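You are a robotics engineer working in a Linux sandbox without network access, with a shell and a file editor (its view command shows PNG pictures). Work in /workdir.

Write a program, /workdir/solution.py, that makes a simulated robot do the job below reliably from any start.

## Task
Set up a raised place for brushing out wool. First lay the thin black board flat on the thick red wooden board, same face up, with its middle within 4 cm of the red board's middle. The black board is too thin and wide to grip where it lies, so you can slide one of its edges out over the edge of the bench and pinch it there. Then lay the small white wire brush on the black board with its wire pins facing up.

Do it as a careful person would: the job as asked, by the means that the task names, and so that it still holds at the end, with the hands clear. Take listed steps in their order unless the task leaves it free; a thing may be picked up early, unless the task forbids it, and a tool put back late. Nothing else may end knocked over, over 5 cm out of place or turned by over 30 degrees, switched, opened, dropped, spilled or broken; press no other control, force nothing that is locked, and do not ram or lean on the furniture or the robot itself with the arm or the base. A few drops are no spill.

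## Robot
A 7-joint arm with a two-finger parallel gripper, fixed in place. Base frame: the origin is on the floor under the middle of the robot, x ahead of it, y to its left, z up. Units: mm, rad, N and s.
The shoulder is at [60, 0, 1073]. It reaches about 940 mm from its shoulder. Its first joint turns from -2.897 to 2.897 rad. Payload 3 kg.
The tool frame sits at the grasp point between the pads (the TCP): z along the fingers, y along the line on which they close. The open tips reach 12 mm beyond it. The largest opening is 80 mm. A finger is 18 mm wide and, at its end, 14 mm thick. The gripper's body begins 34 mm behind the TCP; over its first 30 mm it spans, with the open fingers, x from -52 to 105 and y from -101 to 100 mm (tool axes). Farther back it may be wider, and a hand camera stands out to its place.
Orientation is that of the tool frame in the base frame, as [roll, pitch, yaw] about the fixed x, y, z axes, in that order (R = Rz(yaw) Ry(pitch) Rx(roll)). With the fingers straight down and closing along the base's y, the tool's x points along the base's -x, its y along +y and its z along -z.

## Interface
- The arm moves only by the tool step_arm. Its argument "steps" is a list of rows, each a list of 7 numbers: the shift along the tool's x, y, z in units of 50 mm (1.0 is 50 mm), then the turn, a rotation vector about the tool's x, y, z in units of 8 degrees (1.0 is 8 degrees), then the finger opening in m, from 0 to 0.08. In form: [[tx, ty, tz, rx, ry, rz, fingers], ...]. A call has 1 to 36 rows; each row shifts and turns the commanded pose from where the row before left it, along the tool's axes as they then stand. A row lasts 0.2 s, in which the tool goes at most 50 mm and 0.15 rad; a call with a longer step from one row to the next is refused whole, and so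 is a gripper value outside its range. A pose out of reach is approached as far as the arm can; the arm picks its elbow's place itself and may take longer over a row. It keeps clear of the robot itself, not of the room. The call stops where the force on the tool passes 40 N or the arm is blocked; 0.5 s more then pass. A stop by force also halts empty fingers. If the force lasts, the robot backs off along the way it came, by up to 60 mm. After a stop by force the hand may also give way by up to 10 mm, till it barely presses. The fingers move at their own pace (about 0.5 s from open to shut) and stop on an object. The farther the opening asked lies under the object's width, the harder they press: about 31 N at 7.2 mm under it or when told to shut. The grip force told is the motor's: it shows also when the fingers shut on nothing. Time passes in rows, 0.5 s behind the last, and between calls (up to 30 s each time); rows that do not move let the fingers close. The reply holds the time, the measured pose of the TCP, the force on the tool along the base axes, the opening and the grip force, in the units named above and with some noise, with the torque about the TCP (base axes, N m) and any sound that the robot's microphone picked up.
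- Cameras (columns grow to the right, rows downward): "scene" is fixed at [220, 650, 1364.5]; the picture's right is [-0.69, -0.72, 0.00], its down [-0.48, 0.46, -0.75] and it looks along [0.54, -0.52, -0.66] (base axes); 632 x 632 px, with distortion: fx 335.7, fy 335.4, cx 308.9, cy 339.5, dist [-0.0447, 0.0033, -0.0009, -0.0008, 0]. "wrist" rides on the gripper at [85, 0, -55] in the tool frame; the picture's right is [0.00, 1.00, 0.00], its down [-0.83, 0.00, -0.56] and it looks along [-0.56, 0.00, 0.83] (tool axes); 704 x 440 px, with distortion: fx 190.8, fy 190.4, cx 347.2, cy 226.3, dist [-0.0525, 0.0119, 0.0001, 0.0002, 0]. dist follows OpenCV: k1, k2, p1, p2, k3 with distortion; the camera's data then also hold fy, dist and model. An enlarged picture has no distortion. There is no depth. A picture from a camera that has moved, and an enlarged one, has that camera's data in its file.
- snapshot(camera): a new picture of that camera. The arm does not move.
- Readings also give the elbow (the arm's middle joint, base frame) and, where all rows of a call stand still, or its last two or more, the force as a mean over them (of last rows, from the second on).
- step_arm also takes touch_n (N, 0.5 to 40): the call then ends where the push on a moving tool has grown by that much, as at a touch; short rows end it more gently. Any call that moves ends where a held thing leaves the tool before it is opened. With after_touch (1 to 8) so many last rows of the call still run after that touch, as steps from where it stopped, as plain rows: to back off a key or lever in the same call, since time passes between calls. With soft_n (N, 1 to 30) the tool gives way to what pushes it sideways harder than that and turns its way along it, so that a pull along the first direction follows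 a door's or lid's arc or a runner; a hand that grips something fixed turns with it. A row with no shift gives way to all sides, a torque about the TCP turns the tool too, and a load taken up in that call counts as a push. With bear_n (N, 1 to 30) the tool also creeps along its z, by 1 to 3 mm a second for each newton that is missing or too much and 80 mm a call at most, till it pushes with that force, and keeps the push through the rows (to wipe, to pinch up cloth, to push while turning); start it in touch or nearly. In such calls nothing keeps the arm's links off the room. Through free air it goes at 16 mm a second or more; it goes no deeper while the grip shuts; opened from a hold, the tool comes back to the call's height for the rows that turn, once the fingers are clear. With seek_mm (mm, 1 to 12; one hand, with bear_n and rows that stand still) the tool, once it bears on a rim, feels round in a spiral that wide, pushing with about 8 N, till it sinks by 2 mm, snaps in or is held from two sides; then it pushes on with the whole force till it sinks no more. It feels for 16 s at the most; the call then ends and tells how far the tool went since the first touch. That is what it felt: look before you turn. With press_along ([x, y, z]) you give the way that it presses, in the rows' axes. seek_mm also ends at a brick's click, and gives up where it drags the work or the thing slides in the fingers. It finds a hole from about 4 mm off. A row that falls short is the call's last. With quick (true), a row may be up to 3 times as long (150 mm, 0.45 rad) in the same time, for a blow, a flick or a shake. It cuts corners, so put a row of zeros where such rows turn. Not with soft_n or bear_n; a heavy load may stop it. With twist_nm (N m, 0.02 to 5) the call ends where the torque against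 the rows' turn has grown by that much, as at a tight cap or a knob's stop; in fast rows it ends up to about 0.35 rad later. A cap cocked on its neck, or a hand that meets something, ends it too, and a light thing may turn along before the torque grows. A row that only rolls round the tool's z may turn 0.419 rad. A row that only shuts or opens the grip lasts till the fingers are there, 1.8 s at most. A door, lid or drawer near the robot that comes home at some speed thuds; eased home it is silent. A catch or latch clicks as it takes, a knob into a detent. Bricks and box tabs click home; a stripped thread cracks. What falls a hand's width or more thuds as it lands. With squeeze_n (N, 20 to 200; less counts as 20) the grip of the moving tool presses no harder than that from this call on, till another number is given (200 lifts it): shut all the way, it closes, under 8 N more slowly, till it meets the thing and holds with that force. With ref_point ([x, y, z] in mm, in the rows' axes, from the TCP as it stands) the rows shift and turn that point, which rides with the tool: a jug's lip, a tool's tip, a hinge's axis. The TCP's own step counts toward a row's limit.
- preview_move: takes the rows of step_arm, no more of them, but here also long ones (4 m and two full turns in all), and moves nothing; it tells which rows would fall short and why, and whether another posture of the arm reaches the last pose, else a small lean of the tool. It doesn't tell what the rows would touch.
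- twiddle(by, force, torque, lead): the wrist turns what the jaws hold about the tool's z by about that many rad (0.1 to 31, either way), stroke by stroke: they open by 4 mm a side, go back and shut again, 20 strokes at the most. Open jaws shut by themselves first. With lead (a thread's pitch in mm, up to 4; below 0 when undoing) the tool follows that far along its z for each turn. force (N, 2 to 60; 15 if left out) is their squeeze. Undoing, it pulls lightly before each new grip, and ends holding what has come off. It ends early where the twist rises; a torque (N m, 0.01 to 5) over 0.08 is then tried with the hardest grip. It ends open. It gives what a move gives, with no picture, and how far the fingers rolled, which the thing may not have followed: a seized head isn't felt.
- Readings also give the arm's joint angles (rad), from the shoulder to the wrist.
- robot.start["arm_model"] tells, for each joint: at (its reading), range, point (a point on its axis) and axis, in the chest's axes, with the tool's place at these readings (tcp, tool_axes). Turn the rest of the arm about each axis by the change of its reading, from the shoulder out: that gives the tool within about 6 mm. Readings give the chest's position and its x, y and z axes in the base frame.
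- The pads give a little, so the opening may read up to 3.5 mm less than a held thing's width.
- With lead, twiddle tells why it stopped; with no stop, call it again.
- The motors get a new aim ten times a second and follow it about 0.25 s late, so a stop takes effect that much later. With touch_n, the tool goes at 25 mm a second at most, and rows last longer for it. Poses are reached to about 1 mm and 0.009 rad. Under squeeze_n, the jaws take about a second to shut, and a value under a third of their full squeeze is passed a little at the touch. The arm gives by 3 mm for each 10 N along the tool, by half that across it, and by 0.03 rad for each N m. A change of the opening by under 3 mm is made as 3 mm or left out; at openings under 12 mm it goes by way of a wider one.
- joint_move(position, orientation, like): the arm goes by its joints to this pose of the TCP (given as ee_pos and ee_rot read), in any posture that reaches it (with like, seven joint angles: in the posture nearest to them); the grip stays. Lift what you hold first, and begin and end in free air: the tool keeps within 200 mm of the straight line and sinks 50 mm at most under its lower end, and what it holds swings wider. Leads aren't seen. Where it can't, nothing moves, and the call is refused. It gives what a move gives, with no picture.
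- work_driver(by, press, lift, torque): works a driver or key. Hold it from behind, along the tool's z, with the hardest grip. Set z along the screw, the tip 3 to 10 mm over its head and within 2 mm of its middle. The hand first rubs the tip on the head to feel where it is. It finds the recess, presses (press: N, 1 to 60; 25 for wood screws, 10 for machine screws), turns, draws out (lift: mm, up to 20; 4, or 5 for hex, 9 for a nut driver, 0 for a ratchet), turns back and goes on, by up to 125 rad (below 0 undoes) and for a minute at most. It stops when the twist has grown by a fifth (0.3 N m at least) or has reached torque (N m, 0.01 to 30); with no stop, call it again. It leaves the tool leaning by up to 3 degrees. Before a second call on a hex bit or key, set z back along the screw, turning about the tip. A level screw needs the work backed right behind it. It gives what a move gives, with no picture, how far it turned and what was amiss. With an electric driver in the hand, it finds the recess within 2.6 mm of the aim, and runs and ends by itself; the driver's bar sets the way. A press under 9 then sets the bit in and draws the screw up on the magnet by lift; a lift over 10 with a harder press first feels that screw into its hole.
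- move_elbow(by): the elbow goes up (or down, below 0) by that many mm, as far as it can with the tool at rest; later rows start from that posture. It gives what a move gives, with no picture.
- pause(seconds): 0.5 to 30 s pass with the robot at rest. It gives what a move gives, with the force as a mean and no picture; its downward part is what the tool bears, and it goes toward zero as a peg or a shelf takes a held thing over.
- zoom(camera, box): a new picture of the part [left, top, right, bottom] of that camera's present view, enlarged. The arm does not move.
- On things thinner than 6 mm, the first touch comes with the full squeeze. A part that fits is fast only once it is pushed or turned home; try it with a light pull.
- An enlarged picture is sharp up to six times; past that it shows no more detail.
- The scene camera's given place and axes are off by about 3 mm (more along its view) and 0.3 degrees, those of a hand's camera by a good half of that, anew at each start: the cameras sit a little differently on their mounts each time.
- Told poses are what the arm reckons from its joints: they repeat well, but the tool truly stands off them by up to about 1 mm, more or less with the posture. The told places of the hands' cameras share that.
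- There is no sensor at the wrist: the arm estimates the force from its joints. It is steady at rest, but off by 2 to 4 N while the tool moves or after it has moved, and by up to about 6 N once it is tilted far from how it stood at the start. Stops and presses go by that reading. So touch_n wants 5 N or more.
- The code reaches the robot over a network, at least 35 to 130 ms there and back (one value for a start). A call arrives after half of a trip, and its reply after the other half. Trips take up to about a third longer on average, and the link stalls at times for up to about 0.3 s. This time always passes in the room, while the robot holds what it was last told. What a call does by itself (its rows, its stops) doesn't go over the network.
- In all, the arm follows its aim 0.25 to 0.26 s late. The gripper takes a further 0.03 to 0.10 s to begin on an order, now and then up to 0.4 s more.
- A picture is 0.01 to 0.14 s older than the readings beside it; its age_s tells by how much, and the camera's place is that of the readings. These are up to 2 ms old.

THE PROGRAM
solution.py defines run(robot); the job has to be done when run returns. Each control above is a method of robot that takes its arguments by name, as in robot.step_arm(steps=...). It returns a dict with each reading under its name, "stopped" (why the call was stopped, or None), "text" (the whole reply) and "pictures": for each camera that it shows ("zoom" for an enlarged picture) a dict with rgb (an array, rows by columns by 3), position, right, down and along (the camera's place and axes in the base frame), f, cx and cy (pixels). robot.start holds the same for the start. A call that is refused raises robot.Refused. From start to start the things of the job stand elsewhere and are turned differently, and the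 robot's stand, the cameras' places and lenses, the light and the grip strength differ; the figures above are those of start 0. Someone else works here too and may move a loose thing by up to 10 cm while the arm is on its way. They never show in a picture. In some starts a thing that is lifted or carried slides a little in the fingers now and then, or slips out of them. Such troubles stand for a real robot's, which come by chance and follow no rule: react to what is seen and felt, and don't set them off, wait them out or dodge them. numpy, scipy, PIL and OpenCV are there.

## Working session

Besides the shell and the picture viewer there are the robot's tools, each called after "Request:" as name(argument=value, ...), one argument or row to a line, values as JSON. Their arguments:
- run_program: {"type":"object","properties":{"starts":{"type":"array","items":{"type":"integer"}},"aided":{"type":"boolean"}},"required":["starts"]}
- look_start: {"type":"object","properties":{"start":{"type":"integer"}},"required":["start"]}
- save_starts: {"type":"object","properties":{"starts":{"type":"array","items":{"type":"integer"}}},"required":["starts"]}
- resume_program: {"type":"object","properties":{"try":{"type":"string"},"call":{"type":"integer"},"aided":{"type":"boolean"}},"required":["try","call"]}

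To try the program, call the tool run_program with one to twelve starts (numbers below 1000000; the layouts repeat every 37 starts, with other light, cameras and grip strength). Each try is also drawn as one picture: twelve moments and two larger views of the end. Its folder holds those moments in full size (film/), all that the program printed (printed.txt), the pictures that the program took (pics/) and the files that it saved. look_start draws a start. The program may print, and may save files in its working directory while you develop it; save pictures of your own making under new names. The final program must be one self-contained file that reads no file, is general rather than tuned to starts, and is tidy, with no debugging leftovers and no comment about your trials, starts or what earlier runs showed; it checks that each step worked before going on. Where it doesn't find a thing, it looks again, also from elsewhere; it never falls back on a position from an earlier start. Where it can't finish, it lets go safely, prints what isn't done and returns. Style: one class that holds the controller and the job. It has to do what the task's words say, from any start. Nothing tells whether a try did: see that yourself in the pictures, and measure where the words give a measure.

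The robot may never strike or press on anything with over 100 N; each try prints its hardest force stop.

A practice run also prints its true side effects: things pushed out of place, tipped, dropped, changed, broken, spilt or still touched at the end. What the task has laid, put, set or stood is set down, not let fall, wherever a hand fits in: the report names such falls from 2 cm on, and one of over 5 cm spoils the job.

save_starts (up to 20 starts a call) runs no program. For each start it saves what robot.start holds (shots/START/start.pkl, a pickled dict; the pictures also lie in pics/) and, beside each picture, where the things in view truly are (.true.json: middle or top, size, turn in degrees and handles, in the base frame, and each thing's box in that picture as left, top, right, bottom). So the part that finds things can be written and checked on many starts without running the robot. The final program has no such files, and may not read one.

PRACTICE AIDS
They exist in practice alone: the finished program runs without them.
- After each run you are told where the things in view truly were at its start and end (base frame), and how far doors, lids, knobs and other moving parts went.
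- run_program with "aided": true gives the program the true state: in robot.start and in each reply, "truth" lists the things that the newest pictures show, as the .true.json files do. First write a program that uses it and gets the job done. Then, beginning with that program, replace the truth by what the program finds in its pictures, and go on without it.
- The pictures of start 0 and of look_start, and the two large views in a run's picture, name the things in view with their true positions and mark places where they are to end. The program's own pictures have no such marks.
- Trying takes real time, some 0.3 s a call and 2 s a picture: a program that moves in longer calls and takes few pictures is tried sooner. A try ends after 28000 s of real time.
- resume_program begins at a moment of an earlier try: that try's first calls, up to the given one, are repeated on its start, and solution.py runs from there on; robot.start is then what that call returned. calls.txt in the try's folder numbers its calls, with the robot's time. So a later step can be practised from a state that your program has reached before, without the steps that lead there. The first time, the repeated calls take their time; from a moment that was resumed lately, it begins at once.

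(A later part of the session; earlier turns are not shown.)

View /workdir/tmp_m.png

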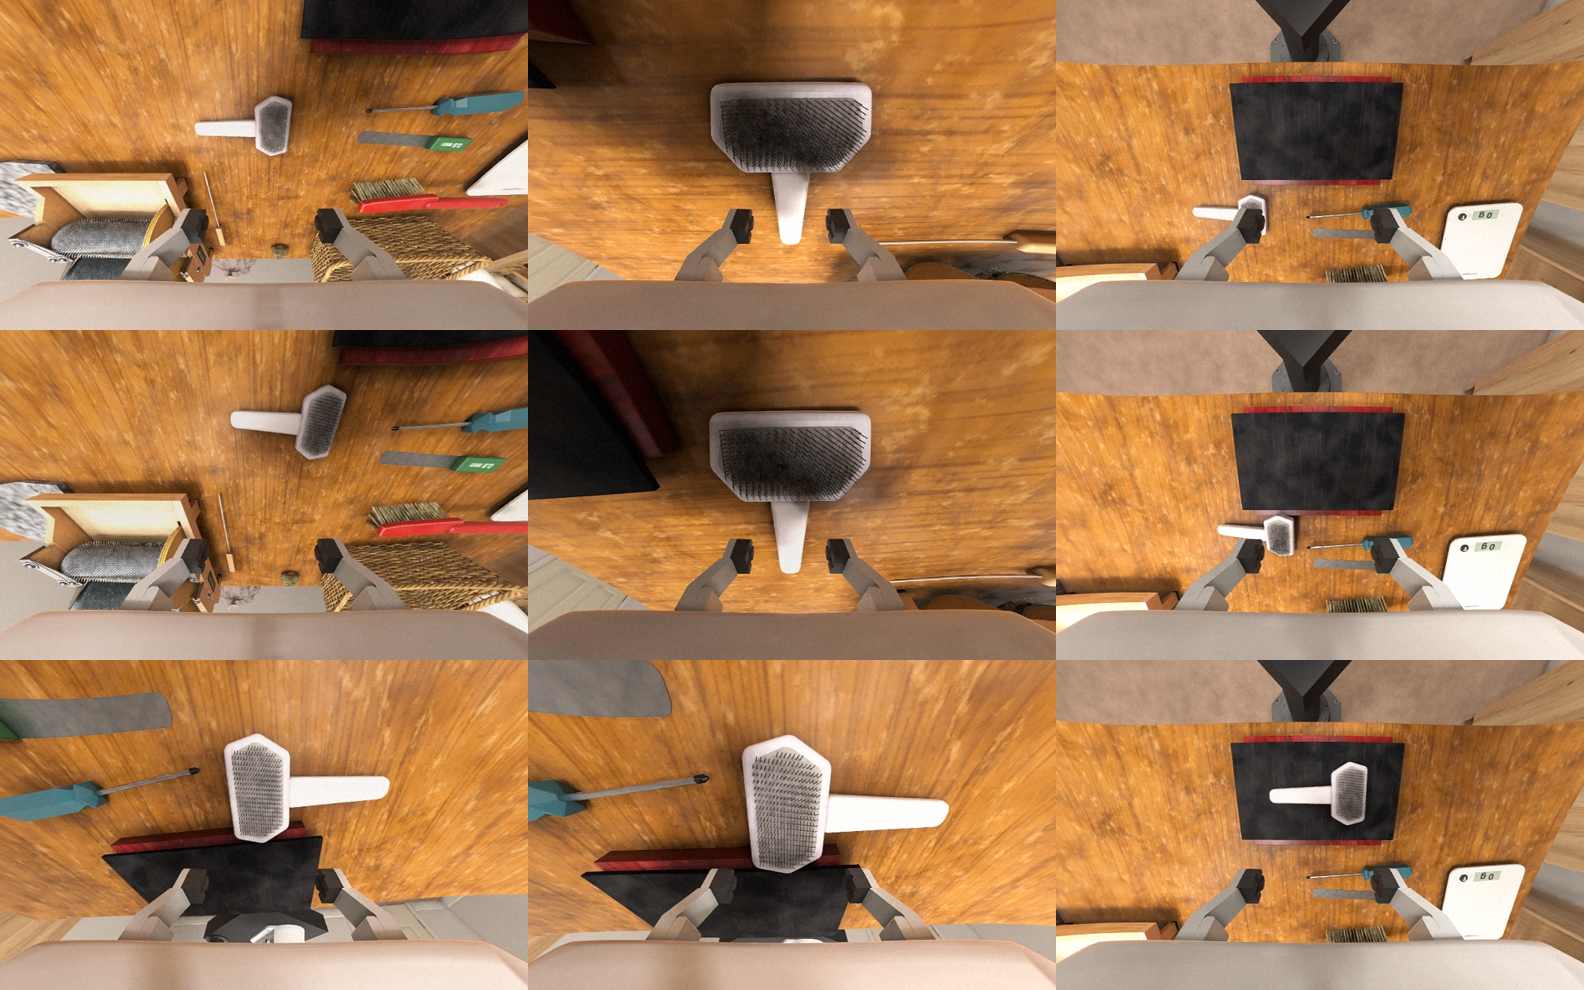

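Request:
run_program(
  starts=[1035,1036,1037,1038,1039,1040,1041,1042,1043,1044,1045,1046],
)

```text
start 1035: the program ran to its end; ended at 94 s after 54 calls; force stops 0; side effects: none; picture: runs/031_start1035/film.png
truly, at the start (base frame, mm): black sorting board middle [523.0, 99.0, 803.0], turned -45.0 degrees; red wooden board middle [318.0, 347.0, 809.0], turned 45.0 degrees; wire slicker brush middle [633.0, 329.0, 812.0], turned 45.0 degrees; card drawer middle [630.0, 121.0, 695.0], slid to 0.0 (shut 0.0, open 300.0)
truly, at the end (base frame, mm): black sorting board middle [319.0, 347.0, 821.0], turned -45.0 degrees; red wooden board middle [318.0, 347.0, 809.0], turned 45.0 degrees; wire slicker brush middle [320.0, 346.0, 837.0], turned 45.0 degrees; cross-tip screwdriver middle [374.0, 530.0, 813.0], turned -41.0 degrees; thin gap gauge middle [412.0, 582.0, 807.0], turned -48.0 degrees; hand brush middle [456.0, 711.0, 839.0], turned -39.0 degrees; wool scale tare button middle [211.0, 705.0, 819.0], slid to -0.0 (shut 0.0, open 2.0)
truly, parts that move: card drawer slides from 0 (shut) to 300 (open) mm: 0 at the start, 0 to 0 on the way, 0 at the end; wool scale tare button slides from 0 (shut) to 2 (open) mm: -0 at the start, -0 to -0 on the way, -0 at the end; pulley side front cap screw turns from 0 (shut) to 360 (open) degrees: -0 at the start, -0 to -0 on the way, -0 at the end; pulley side rear cap screw turns from 0 (shut) to 360 (open) degrees: -0 at the start, -0 to -0 on the way, -0 at the end; small drum turns from 0 (shut) to 360 (open) degrees: 0 at the start, 0 to 0 on the way, 0 at the end; pulley side front block screw turns from 0 (shut) to 360 (open) degrees: -0 at the start, -0 to -0 on the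 way, -0 at the end; front cap screw turns from 0 (shut) to 360 (open) degrees: -0 at the start, -0 to -0 on the way, -0 at the end; tool drawer slides from 0 (shut) to 300 (open) mm: 0 at the start, 0 to 0 on the way, 0 at the end
Done.

start 1036: the program ran to its end; ended at 117 s after 67 calls; force stops 0; side effects: none; picture: runs/031_start1036/film.png
truly, at the start (base frame, mm): black sorting board middle [665.0, 170.0, 803.0], turned -45.0 degrees; red wooden board middle [460.0, 417.0, 809.0], turned 45.0 degrees; wire slicker brush middle [774.0, 400.0, 812.0], turned 45.0 degrees
truly, at the end (base frame, mm): black sorting board middle [457.0, 416.0, 821.0], turned -45.0 degrees; red wooden board middle [460.0, 417.0, 809.0], turned 45.0 degrees; wire slicker brush middle [455.0, 413.0, 837.0], turned 45.0 degrees; cross-tip screwdriver middle [515.0, 600.0, 813.0], turned -41.0 degrees; thin gap gauge middle [554.0, 653.0, 807.0], turned -48.0 degrees; hand brush middle [598.0, 781.0, 839.0], turned -39.0 degrees; wool scale tare button middle [353.0, 776.0, 819.0], slid to -0.0 (shut 0.0, open 2.0)
truly, parts that move: tool drawer slides from 0 (shut) to 300 (open) mm: 0 at the start, 0 to 0 on the way, 0 at the end; wool scale tare button slides from 0 (shut) to 2 (open) mm: -0 at the start, -0 to -0 on the way, -0 at the end; small drum turns from 0 (shut) to 360 (open) degrees: 0 at the start, 0 to 0 on the way, 0 at the end; card drawer slides from 0 (shut) to 300 (open) mm: 0 at the start, 0 to 0 on the way, 0 at the end; pulley side rear cap screw turns from 0 (shut) to 360 (open) degrees: -0 at the start, -0 to -0 on the way, -0 at the end; pulley side front block screw turns from 0 (shut) to 360 (open) degrees: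 -0 at the start, -0 to -0 on the way, -0 at the end; pulley side bearing block slides from -2 (shut) to 4 (open) mm: 0.1 at the start, 0.1 to 0.1 on the way, 0.1 at the end; pulley side front cap screw turns from 0 (shut) to 360 (open) degrees: -0 at the start, -0 to -0 on the way, -0 at the end
Done.

start 1037: the program ran to its end; ended at 93 s after 54 calls; force stops 0; side effects: none; picture: runs/031_start1037/film.png
truly, at the start (base frame, mm): black sorting board middle [559.0, 134.0, 803.0], turned -45.0 degrees; red wooden board middle [354.0, 382.0, 809.0], turned 45.0 degrees; wire slicker brush middle [668.0, 364.0, 812.0], turned 45.0 degrees; cross-tip screwdriver middle [409.0, 565.0, 813.0], turned -41.0 degrees; tool drawer middle [311.0, 509.0, 695.0], slid to 0.0 (shut 0.0, open 300.0)
truly, at the end (base frame, mm): black sorting board middle [356.0, 383.0, 821.0], turned -45.0 degrees; red wooden board middle [354.0, 382.0, 809.0], turned 45.0 degrees; wire slicker brush middle [357.0, 384.0, 837.0], turned 46.0 degrees; cross-tip screwdriver middle [409.0, 565.0, 813.0], turned -41.0 degrees; thin gap gauge middle [447.0, 617.0, 807.0], turned -48.0 degrees; tool drawer middle [311.0, 509.0, 695.0], slid to 0.0 (shut 0.0, open 300.0); hand brush middle [492.0, 746.0, 839.0], turned -39.0 degrees; wool scale tare button middle [247.0, 740.0, 819.0], slid to -0.0 (shut 0.0, open 2.0)
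truly, parts that move: tool drawer slides from 0 (shut) to 300 (open) mm: 0 at the start, 0 to 0 on the way, 0 at the end; wool scale tare button slides from 0 (shut) to 2 (open) mm: -0 at the start, -0 to -0 on the way, -0 at the end; card drawer slides from 0 (shut) to 300 (open) mm: 0 at the start, 0 to 0 on the way, 0 at the end; small drum turns from 0 (shut) to 360 (open) degrees: 0 at the start, 0 to 0 on the way, 0 at the end; wing drawer slides from 0 (shut) to 300 (open) mm: 0 at the start, 0 to 0 on the way, 0 at the end; pulley side bearing block slides from -2 (shut) to 4 (open) mm: 0.1 at the start, 0.1 to 0.1 on the way, 0.1 at the end; pulley side front block screw turns from 0 (shut) to 360 (open) degrees: -0 at the start, -0 to -0 on the way, -0 at the end
Done.

start 1038: the program ran to its end; ended at 110 s after 63 calls; force stops 0; side effects: none; picture: runs/031_start1038/film.png
truly, at the start (base frame, mm): black sorting board middle [594.0, 99.0, 803.0], turned -45.0 degrees; red wooden board middle [389.0, 347.0, 809.0], turned 45.0 degrees; wire slicker brush middle [703.0, 329.0, 812.0], turned 45.0 degrees
truly, at the end (base frame, mm): black sorting board middle [389.0, 347.0, 821.0], turned -45.0 degrees; red wooden board middle [389.0, 347.0, 809.0], turned 45.0 degrees; wire slicker brush middle [388.0, 348.0, 837.0], turned 46.0 degrees; cross-tip screwdriver middle [444.0, 530.0, 813.0], turned -41.0 degrees; thin gap gauge middle [483.0, 582.0, 807.0], turned -48.0 degrees; hand brush middle [527.0, 711.0, 839.0], turned -39.0 degrees; wool scale tare button middle [282.0, 705.0, 819.0], slid to -0.0 (shut 0.0, open 2.0)
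truly, parts that move: tool drawer slides from 0 (shut) to 300 (open) mm: 0 at the start, 0 to 0 on the way, 0 at the end; wool scale tare button slides from 0 (shut) to 2 (open) mm: -0 at the start, -0 to -0 on the way, -0 at the end; small drum turns from 0 (shut) to 360 (open) degrees: 0 at the start, 0 to 0 on the way, 0 at the end; pulley side front block screw turns from 0 (shut) to 360 (open) degrees: -0 at the start, -0 to -0 on the way, -0 at the end; card drawer slides from 0 (shut) to 300 (open) mm: 0 at the start, 0 to 0 on the way, 0 at the end; pulley side bearing block slides from -2 (shut) to 4 (open) mm: 0.1 at the start, 0.1 to 0.1 on the way, 0.1 at the end; pulley side rear cap screw turns from 0 (shut) to 360 (open) degrees: -0 at the start, -0 to -0 on the way, -0 at the end; pulley side rear block screw turns from 0 (shut) to 360 (open) degrees: -0 at the start, -0 to -0 on the way, -0 at the end
Done.

start 1039: the program ran to its end; ended at 127 s after 79 calls; force stops 0; side effects: none; picture: runs/031_start1039/film.png
truly, at the start (base frame, mm): black sorting board middle [665.0, 170.0, 803.0], turned -45.0 degrees; red wooden board middle [460.0, 417.0, 809.0], turned 45.0 degrees; wire slicker brush middle [774.0, 400.0, 812.0], turned 45.0 degrees
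truly, at the end (base frame, mm): black sorting board middle [462.0, 418.0, 821.0], turned -45.0 degrees; red wooden board middle [460.0, 417.0, 809.0], turned 45.0 degrees; wire slicker brush middle [463.0, 422.0, 837.0], turned 46.0 degrees; cross-tip screwdriver middle [515.0, 600.0, 813.0], turned -41.0 degrees; thin gap gauge middle [554.0, 653.0, 807.0], turned -48.0 degrees; hand brush middle [598.0, 781.0, 839.0], turned -39.0 degrees; wool scale tare button middle [353.0, 776.0, 819.0], slid to -0.0 (shut 0.0, open 2.0)
truly, parts that move: tool drawer slides from 0 (shut) to 300 (open) mm: 0 at the start, 0 to 0 on the way, 0 at the end; wool scale tare button slides from 0 (shut) to 2 (open) mm: -0 at the start, -0 to -0 on the way, -0 at the end; small drum turns from 0 (shut) to 360 (open) degrees: 0 at the start, 0 to 0 on the way, 0 at the end; pulley side front block screw turns from 0 (shut) to 360 (open) degrees: -0 at the start, -0 to -0 on the way, -0 at the end; card drawer slides from 0 (shut) to 300 (open) mm: 0 at the start, 0 to 0 on the way, 0 at the end; pulley side bearing block slides from -2 (shut) to 4 (open) mm: 0.1 at the start, 0.1 to 0.1 on the way, 0.1 at the end; pulley side rear cap screw turns from 0 (shut) to 360 (open) degrees: -0 at the start, -0 to -0 on the way, -0 at the end; pulley side rear block screw turns from 0 (shut) to 360 (open) degrees: -0 at the start, -0 to -0 on the way, -0 at the end
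Done.

start 1040: the program ran to its end; ended at 177 s after 107 calls; force stops 0; side effects: none; picture: runs/031_start1040/film.png
truly, at the start (base frame, mm): black sorting board middle [665.0, 241.0, 803.0], turned -45.0 degrees; red wooden board middle [459.0, 488.0, 809.0], turned 45.0 degrees; wire slicker brush middle [774.0, 471.0, 812.0], turned 45.0 degrees
truly, at the end (base frame, mm): black sorting board middle [459.0, 486.0, 821.0], turned -45.0 degrees; red wooden board middle [459.0, 488.0, 809.0], turned 45.0 degrees; wire slicker brush middle [461.0, 485.0, 837.0], turned 46.0 degrees; cross-tip screwdriver middle [515.0, 671.0, 813.0], turned -41.0 degrees; thin gap gauge middle [553.0, 724.0, 807.0], turned -48.0 degrees; hand brush middle [597.0, 852.0, 839.0], turned -39.0 degrees; wool scale tare button middle [352.0, 847.0, 819.0], slid to -0.0 (shut 0.0, open 2.0)
truly, parts that move: tool drawer slides from 0 (shut) to 300 (open) mm: 0 at the start, 0 to 0 on the way, 0 at the end; wool scale tare button slides from 0 (shut) to 2 (open) mm: -0 at the start, -0 to -0 on the way, -0 at the end; small drum turns from 0 (shut) to 360 (open) degrees: 0 at the start, 0 to 0 on the way, 0 at the end; card drawer slides from 0 (shut) to 300 (open) mm: 0 at the start, 0 to 0 on the way, 0 at the end; pulley side front cap screw turns from 0 (shut) to 360 (open) degrees: -0 at the start, -0 to -0 on the way, -0 at the end; pulley side rear cap screw turns from 0 (shut) to 360 (open) degrees: -0 at the start, -0 to -0 on the way, -0 at the end; pulley side bearing block slides from -2 (shut) to 4 (open) mm: 0.1 at the start, 0.1 to 0.1 on the way, 0.1 at the end
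Done.

start 1041: the program ran to its end; ended at 95 s after 54 calls; force stops 0; side effects: none; picture: runs/031_start1041/film.png
truly, at the start (base frame, mm): black sorting board middle [629.0, 64.0, 803.0], turned -45.0 degrees; red wooden board middle [424.0, 311.0, 809.0], turned 45.0 degrees; wire slicker brush middle [739.0, 294.0, 812.0], turned 45.0 degrees; card drawer middle [736.0, 85.0, 695.0], slid to 0.0 (shut 0.0, open 300.0)
truly, at the end (base frame, mm): black sorting board middle [424.0, 310.0, 821.0], turned -45.0 degrees; red wooden board middle [424.0, 311.0, 809.0], turned 45.0 degrees; wire slicker brush middle [423.0, 310.0, 837.0], turned 45.0 degrees; cross-tip screwdriver middle [480.0, 494.0, 813.0], turned -41.0 degrees; thin gap gauge middle [518.0, 547.0, 807.0], turned -48.0 degrees; tool drawer middle [382.0, 439.0, 695.0], slid to 0.0 (shut 0.0, open 300.0); hand brush middle [562.0, 675.0, 839.0], turned -39.0 degrees; wool scale tare button middle [317.0, 670.0, 819.0], slid to -0.0 (shut 0.0, open 2.0)
truly, parts that move: card drawer slides from 0 (shut) to 300 (open) mm: 0 at the start, 0 to 0 on the way, 0 at the end; tool drawer slides from 0 (shut) to 300 (open) mm: 0 at the start, 0 to 0 on the way, 0 at the end; wool scale tare button slides from 0 (shut) to 2 (open) mm: -0 at the start, -0 to -0 on the way, -0 at the end; small drum turns from 0 (shut) to 360 (open) degrees: 0 at the start, 0 to 0 on the way, 0 at the end; wing drawer slides from 0 (shut) to 300 (open) mm: 0 at the start, 0 to 0 on the way, 0 at the end; pulley side front block screw turns from 0 (shut) to 360 (open) degrees: -0 at the start, -0 to -0 on the way, -0 at the end; pulley side bearing block slides from -2 (shut)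 to 4 (open) mm: 0.1 at the start, 0.1 to 0.1 on the way, 0.1 at the end
Done.

start 1042: the program ran to its end; ended at 119 s after 72 calls; force stops 0; side effects: none; picture: runs/031_start1042/film.png
truly, at the start (base frame, mm): black sorting board middle [488.0, 135.0, 803.0], turned -45.0 degrees; red wooden board middle [283.0, 382.0, 809.0], turned 45.0 degrees; wire slicker brush middle [597.0, 364.0, 812.0], turned 45.0 degrees; cross-tip screwdriver middle [338.0, 565.0, 813.0], turned -41.0 degrees; tool drawer middle [241.0, 510.0, 695.0], slid to 0.0 (shut 0.0, open 300.0); thin gap gauge middle [377.0, 617.0, 807.0], turned -48.0 degrees; wool scale tare button middle [176.0, 741.0, 819.0], slid to -0.0 (shut 0.0, open 2.0)
truly, at the end (base frame, mm): black sorting board middle [283.0, 382.0, 821.0], turned -45.0 degrees; red wooden board middle [283.0, 382.0, 809.0], turned 45.0 degrees; wire slicker brush middle [284.0, 382.0, 837.0], turned 46.0 degrees; cross-tip screwdriver middle [338.0, 565.0, 813.0], turned -41.0 degrees; thin gap gauge middle [377.0, 617.0, 807.0], turned -48.0 degrees; tool drawer middle [241.0, 510.0, 695.0], slid to 0.0 (shut 0.0, open 300.0); hand brush middle [421.0, 746.0, 839.0], turned -39.0 degrees; wool scale tare button middle [176.0, 741.0, 819.0], slid to -0.0 (shut 0.0, open 2.0)
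truly, parts that move: tool drawer slides from 0 (shut) to 300 (open) mm: 0 at the start, 0 to 0 on the way, 0 at the end; wool scale tare button slides from 0 (shut) to 2 (open) mm: -0 at the start, -0 to -0 on the way, -0 at the end; card drawer slides from 0 (shut) to 300 (open) mm: 0 at the start, 0 to 0 on the way, 0 at the end; pulley side front cap screw turns from 0 (shut) to 360 (open) degrees: -0 at the start, -0 to -0 on the way, -0 at the end; small drum turns from 0 (shut) to 360 (open) degrees: 0 at the start, 0 to 0 on the way, 0 at the end; wing drawer slides from 0 (shut) to 300 (open) mm: 0 at the start, 0 to 0 on the way, 0 at the end; pulley side bearing block slides from -2 (shut) to 4 (open) mm: 0.1 at the start, 0.1 to 0.1 on the way, 0.1 at the end; pulley side front block screw turns from 0 (shut) to 360 (open) degrees: -0 at the start, -0 to -0 on the way, -0 at the end
Done.

start 1043: the program ran to its end; ended at 98 s after 54 calls; force stops 0; side effects: none; picture: runs/031_start1043/film.png
truly, at the start (base frame, mm): black sorting board middle [559.0, 205.0, 803.0], turned -45.0 degrees; red wooden board middle [353.0, 453.0, 809.0], turned 45.0 degrees; wire slicker brush middle [668.0, 435.0, 812.0], turned 45.0 degrees; cross-tip screwdriver middle [409.0, 636.0, 813.0], turned -41.0 degrees; tool drawer middle [311.0, 580.0, 695.0], slid to 0.0 (shut 0.0, open 300.0)
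truly, at the end (base frame, mm): black sorting board middle [351.0, 452.0, 821.0], turned -45.0 degrees; red wooden board middle [353.0, 453.0, 809.0], turned 45.0 degrees; wire slicker brush middle [351.0, 450.0, 837.0], turned 45.0 degrees; cross-tip screwdriver middle [409.0, 636.0, 813.0], turned -41.0 degrees; thin gap gauge middle [447.0, 688.0, 807.0], turned -48.0 degrees; hand brush middle [491.0, 817.0, 839.0], turned -39.0 degrees; wool scale tare button middle [246.0, 811.0, 819.0], slid to -0.0 (shut 0.0, open 2.0)
truly, parts that move: tool drawer slides from 0 (shut) to 300 (open) mm: 0 at the start, 0 to 0 on the way, 0 at the end; wool scale tare button slides from 0 (shut) to 2 (open) mm: -0 at the start, -0 to -0 on the way, -0 at the end; pulley side front cap screw turns from 0 (shut) to 360 (open) degrees: -0 at the start, -0 to -0 on the way, -0 at the end; pulley side rear cap screw turns from 0 (shut) to 360 (open) degrees: -0 at the start, -0 to -0 on the way, -0 at the end; small drum turns from 0 (shut) to 360 (open) degrees: 0 at the start, 0 to 0 on the way, 0 at the end; card drawer slides from 0 (shut) to 300 (open) mm: 0 at the start, 0 to 0 on the way, 0 at the end; pulley side bearing block slides from -2 (shut) to 4 (open) mm: 0.1 at the start, 0.1 to 0.1 on the way, 0.1 at the end; pulley side front block screw turns from 0 (shut) to 360 (open) degrees: -0 at the start, -0 to -0 on the way, -0 at the end
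Done.

start 1044: the program ran to its end; ended at 160 s after 101 calls; force stops 0; side effects: none; picture: runs/031_start1044/film.png
truly, at the start (base frame, mm): black sorting board middle [629.0, 134.0, 803.0], turned -45.0 degrees; red wooden board middle [424.0, 382.0, 809.0], turned 45.0 degrees; wire slicker brush middle [739.0, 364.0, 812.0], turned 45.0 degrees
truly, at the end (base frame, mm): black sorting board middle [422.0, 381.0, 821.0], turned -45.0 degrees; red wooden board middle [424.0, 382.0, 809.0], turned 45.0 degrees; wire slicker brush middle [419.0, 381.0, 837.0], turned 45.0 degrees; cross-tip screwdriver middle [480.0, 565.0, 813.0], turned -41.0 degrees; thin gap gauge middle [518.0, 617.0, 807.0], turned -48.0 degrees; tool drawer middle [382.0, 509.0, 695.0], slid to 0.0 (shut 0.0, open 300.0); hand brush middle [562.0, 746.0, 839.0], turned -39.0 degrees; wool scale tare button middle [317.0, 740.0, 819.0], slid to -0.0 (shut 0.0, open 2.0)
truly, parts that move: tool drawer slides from 0 (shut) to 300 (open) mm: 0 at the start, 0 to 0 on the way, 0 at the end; wool scale tare button slides from 0 (shut) to 2 (open) mm: -0 at the start, -0 to -0 on the way, -0 at the end; card drawer slides from 0 (shut) to 300 (open) mm: 0 at the start, 0 to 0 on the way, 0 at the end; small drum turns from 0 (shut) to 360 (open) degrees: 0 at the start, 0 to 0 on the way, 0 at the end; pulley side bearing block slides from -2 (shut) to 4 (open) mm: 0.1 at the start, 0.1 to 0.1 on the way, 0.1 at the end; pulley side rear cap screw turns from 0 (shut) to 360 (open) degrees: -0 at the start, -0 to -0 on the way, -0 at the end; pulley side front block screw turns from 0 (shut) to 360 (open) degrees: -0 at the start, -0 to -0 on the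 way, -0 at the end
Done.

start 1045: the program ran to its end; ended at 99 s after 54 calls; force stops 0; side effects: none; picture: runs/031_start1045/film.png
truly, at the start (base frame, mm): black sorting board middle [665.0, 99.0, 803.0], turned -45.0 degrees; red wooden board middle [459.0, 347.0, 809.0], turned 45.0 degrees; wire slicker brush middle [774.0, 329.0, 812.0], turned 45.0 degrees
truly, at the end (base frame, mm): black sorting board middle [461.0, 348.0, 821.0], turned -45.0 degrees; red wooden board middle [459.0, 347.0, 809.0], turned 45.0 degrees; wire slicker brush middle [461.0, 352.0, 837.0], turned 46.0 degrees; cross-tip screwdriver middle [515.0, 530.0, 813.0], turned -41.0 degrees; thin gap gauge middle [553.0, 582.0, 807.0], turned -48.0 degrees; hand brush middle [597.0, 711.0, 839.0], turned -39.0 degrees; wool scale tare button middle [353.0, 705.0, 819.0], slid to -0.0 (shut 0.0, open 2.0)
truly, parts that move: tool drawer slides from 0 (shut) to 300 (open) mm: 0 at the start, 0 to 0 on the way, 0 at the end; wool scale tare button slides from 0 (shut) to 2 (open) mm: -0 at the start, -0 to -0 on the way, -0 at the end; pulley side rear cap screw turns from 0 (shut) to 360 (open) degrees: -0 at the start, -0 to -0 on the way, -0 at the end; small drum turns from 0 (shut) to 360 (open) degrees: 0 at the start, 0 to 0 on the way, 0 at the end; pulley side front block screw turns from 0 (shut) to 360 (open) degrees: -0 at the start, -0 to -0 on the way, -0 at the end; card drawer slides from 0 (shut) to 300 (open) mm: 0 at the start, 0 to 0 on the way, 0 at the end; pulley side bearing block slides from -2 (shut) to 4 (open) mm: 0.1 at the start, 0.1 to 0.1 on the way, 0.1 at the end
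Done.

start 1046: the program ran to its end; ended at 96 s after 54 calls; force stops 0; side effects: none; picture: runs/031_start1046/film.png
truly, at the start (base frame, mm): black sorting board middle [594.0, 99.0, 803.0], turned -45.0 degrees; red wooden board middle [389.0, 346.0, 809.0], turned 45.0 degrees; wire slicker brush middle [704.0, 329.0, 812.0], turned 45.0 degrees; cross-tip screwdriver middle [445.0, 529.0, 813.0], turned -41.0 degrees; thin gap gauge middle [483.0, 582.0, 807.0], turned -48.0 degrees
truly, at the end (base frame, mm): black sorting board middle [388.0, 345.0, 821.0], turned -45.0 degrees; red wooden board middle [389.0, 346.0, 809.0], turned 45.0 degrees; wire slicker brush middle [388.0, 343.0, 837.0], turned 45.0 degrees; cross-tip screwdriver middle [445.0, 529.0, 813.0], turned -41.0 degrees; thin gap gauge middle [483.0, 582.0, 807.0], turned -48.0 degrees; hand brush middle [527.0, 710.0, 839.0], turned -39.0 degrees; wool scale tare button middle [282.0, 705.0, 819.0], slid to -0.0 (shut 0.0, open 2.0)
truly, parts that move: wool scale tare button slides from 0 (shut) to 2 (open) mm: -0 at the start, -0 to -0 on the way, -0 at the end; small drum turns from 0 (shut) to 360 (open) degrees: 0 at the start, 0 to 0 on the way, 0 at the end; pulley side front block screw turns from 0 (shut) to 360 (open) degrees: -0 at the start, -0 to -0 on the way, -0 at the end; tool drawer slides from 0 (shut) to 300 (open) mm: 0 at the start, 0 to 0 on the way, 0 at the end; card drawer slides from 0 (shut) to 300 (open) mm: 0 at the start, 0 to 0 on the way, 0 at the end; pulley side bearing block slides from -2 (shut) to 4 (open) mm: 0.1 at the start, 0.1 to 0.1 on the way, 0.1 at the end; pulley side rear block screw turns from 0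 (shut) to 360 (open) degrees: -0 at the start, -0 to -0 on the way, -0 at the end
Done.
```

```bash
cd /workdir && cat > mont.py <<'E'
import sys,glob
from PIL import Image, ImageDraw
d=sys.argv[1]; first=int(sys.argv[2]) if len(sys.argv)>2 else 0
fs=[f for f in sorted(glob.glob(d+'/pics/*_wrist.png')) if int(f.split('/')[-1][:3])>=first]
n=5; w,h=352,220
W=Image.new('RGB',(w*n,h*((len(fs)+n-1)//n)))
for i,f in enumerate(fs):
    im=Image.open(f).convert('RGB').resize((w,h)); ImageDraw.Draw(im).text((4,4),f.split('/')[-1][:3],fill=(255,255,0))
    W.paste(im,((i%n)*w,(i//n)*h))
W.save(sys.argv[3] if len(sys.argv)>3 else 'tmp_m.png')
E
python3 mont.py runs/031_start1040 0 tmp_a.png; python3 mont.py runs/031_start1044 0 tmp_b.png; for s in 1040 1044; do awk '{printf "%s:%s%s ", $1,$2,substr($4,1,2)}' runs/031_start$s/calls.txt; echo; echo; done
```

```text
1:4.5jo 2:4.6sn 3:6.7st 4:6.7sn 5:8.6st 6:8.7sn 7:9.9st 8:15.9st 9:16.7st 10:19.0st 11:19.8st 12:20.7st 13:22.5st 14:22.5sn 15:25.8jo 16:27.4st 17:29.1st 18:30.5st 19:32.0st 20:33.4st 21:40.7st 22:43.2st 23:45.4st 24:46.8st 25:49.1st 26:50.6st 27:53.7jo 28:53.7sn 29:56.0st 30:56.1sn 31:57.3st 32:59.8st 33:62.2st 34:62.9st 35:63.9st 36:65.6st 37:65.6sn 38:68.0st 39:68.0sn 40:73.2jo 41:74.4st 42:74.4sn 43:75.8st 44:75.8sn 45:76.9st 46:77.7st 47:77.7sn 48:79.3st 49:79.4sn 50:80.9st 51:81.0sn 52:85.0st 53:86.3st 54:87.8st 55:89.3st 56:90.5st 57:91.6st 58:96.5jo 59:96.6sn 60:98.6st 61:98.7sn 62:103.3jo 63:104.5st 64:104.5sn 65:105.8st 66:105.9sn 67:109.9st 68:111.2st 69:112.5st 70:114.2st 71:115.4st 72:116.5st 73:121.2jo 74:121.2sn 75:123.5st 76:123.5sn 77:128.1jo 78:129.2st 79:129.2sn 80:130.6st 81:130.6sn 82:134.6st 83:136.5st 84:137.8st 85:138.3st 86:139.9st 87:141.0st 88:142.1st 89:146.7jo 90:146.7sn 91:148.7st 92:148.7sn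 93:153.2jo 94:154.4st 95:154.4sn 96:155.8st 97:155.8sn 98:159.8st 99:161.2st 100:162.5st 101:166.6st 102:169.4st 103:170.7st 104:171.9st 105:173.0st 106:176.8jo 107:176.9sn 

1:3.3st 2:3.3sn 3:5.5st 4:5.5sn 5:7.8st 6:7.9sn 7:9.1st 8:15.2st 9:16.0st 10:18.4st 11:19.1st 12:20.1st 13:21.9st 14:21.9sn 15:25.3jo 16:26.9st 17:28.6st 18:30.2st 19:31.8st 20:33.2st 21:34.5st 22:41.8st 23:44.4st 24:45.7st 25:47.1st 26:49.5st 27:51.0st 28:54.3jo 29:54.4sn 30:56.8st 31:56.9sn 32:58.1st 33:60.6st 34:63.0st 35:63.8st 36:64.8st 37:66.3st 38:66.4sn 39:68.9st 40:68.9sn 41:72.1jo 42:73.4st 43:73.5sn 44:75.0st 45:75.1sn 46:79.1st 47:80.5st 48:81.7st 49:83.1st 50:84.2st 51:85.2st 52:87.6jo 53:87.7sn 54:90.3st 55:90.4sn 56:93.6jo 57:94.7st 58:94.8sn 59:96.1st 60:96.2sn 61:100.2st 62:102.0st 63:103.4st 64:104.8st 65:106.2st 66:107.3st 67:108.3st 68:110.8jo 69:110.8sn 70:113.3st 71:113.3sn 72:116.4jo 73:117.6st 74:117.7sn 75:119.1st 76:119.2sn 77:123.2st 78:124.6st 79:125.8st 80:127.4st 81:128.6st 82:129.5st 83:132.7jo 84:132.7sn 85:135.3st 86:135.3sn 87:138.4jo 88:139.6st 89:139.6sn 90:140.9st 91:141.0sn 92:145.0st 93:146.4st 94:147.7st 95:150.9st 96:153.5st 97:154.8st 98:156.0st 99:157.3st 100:160.1jo 101:160.2sn 
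```

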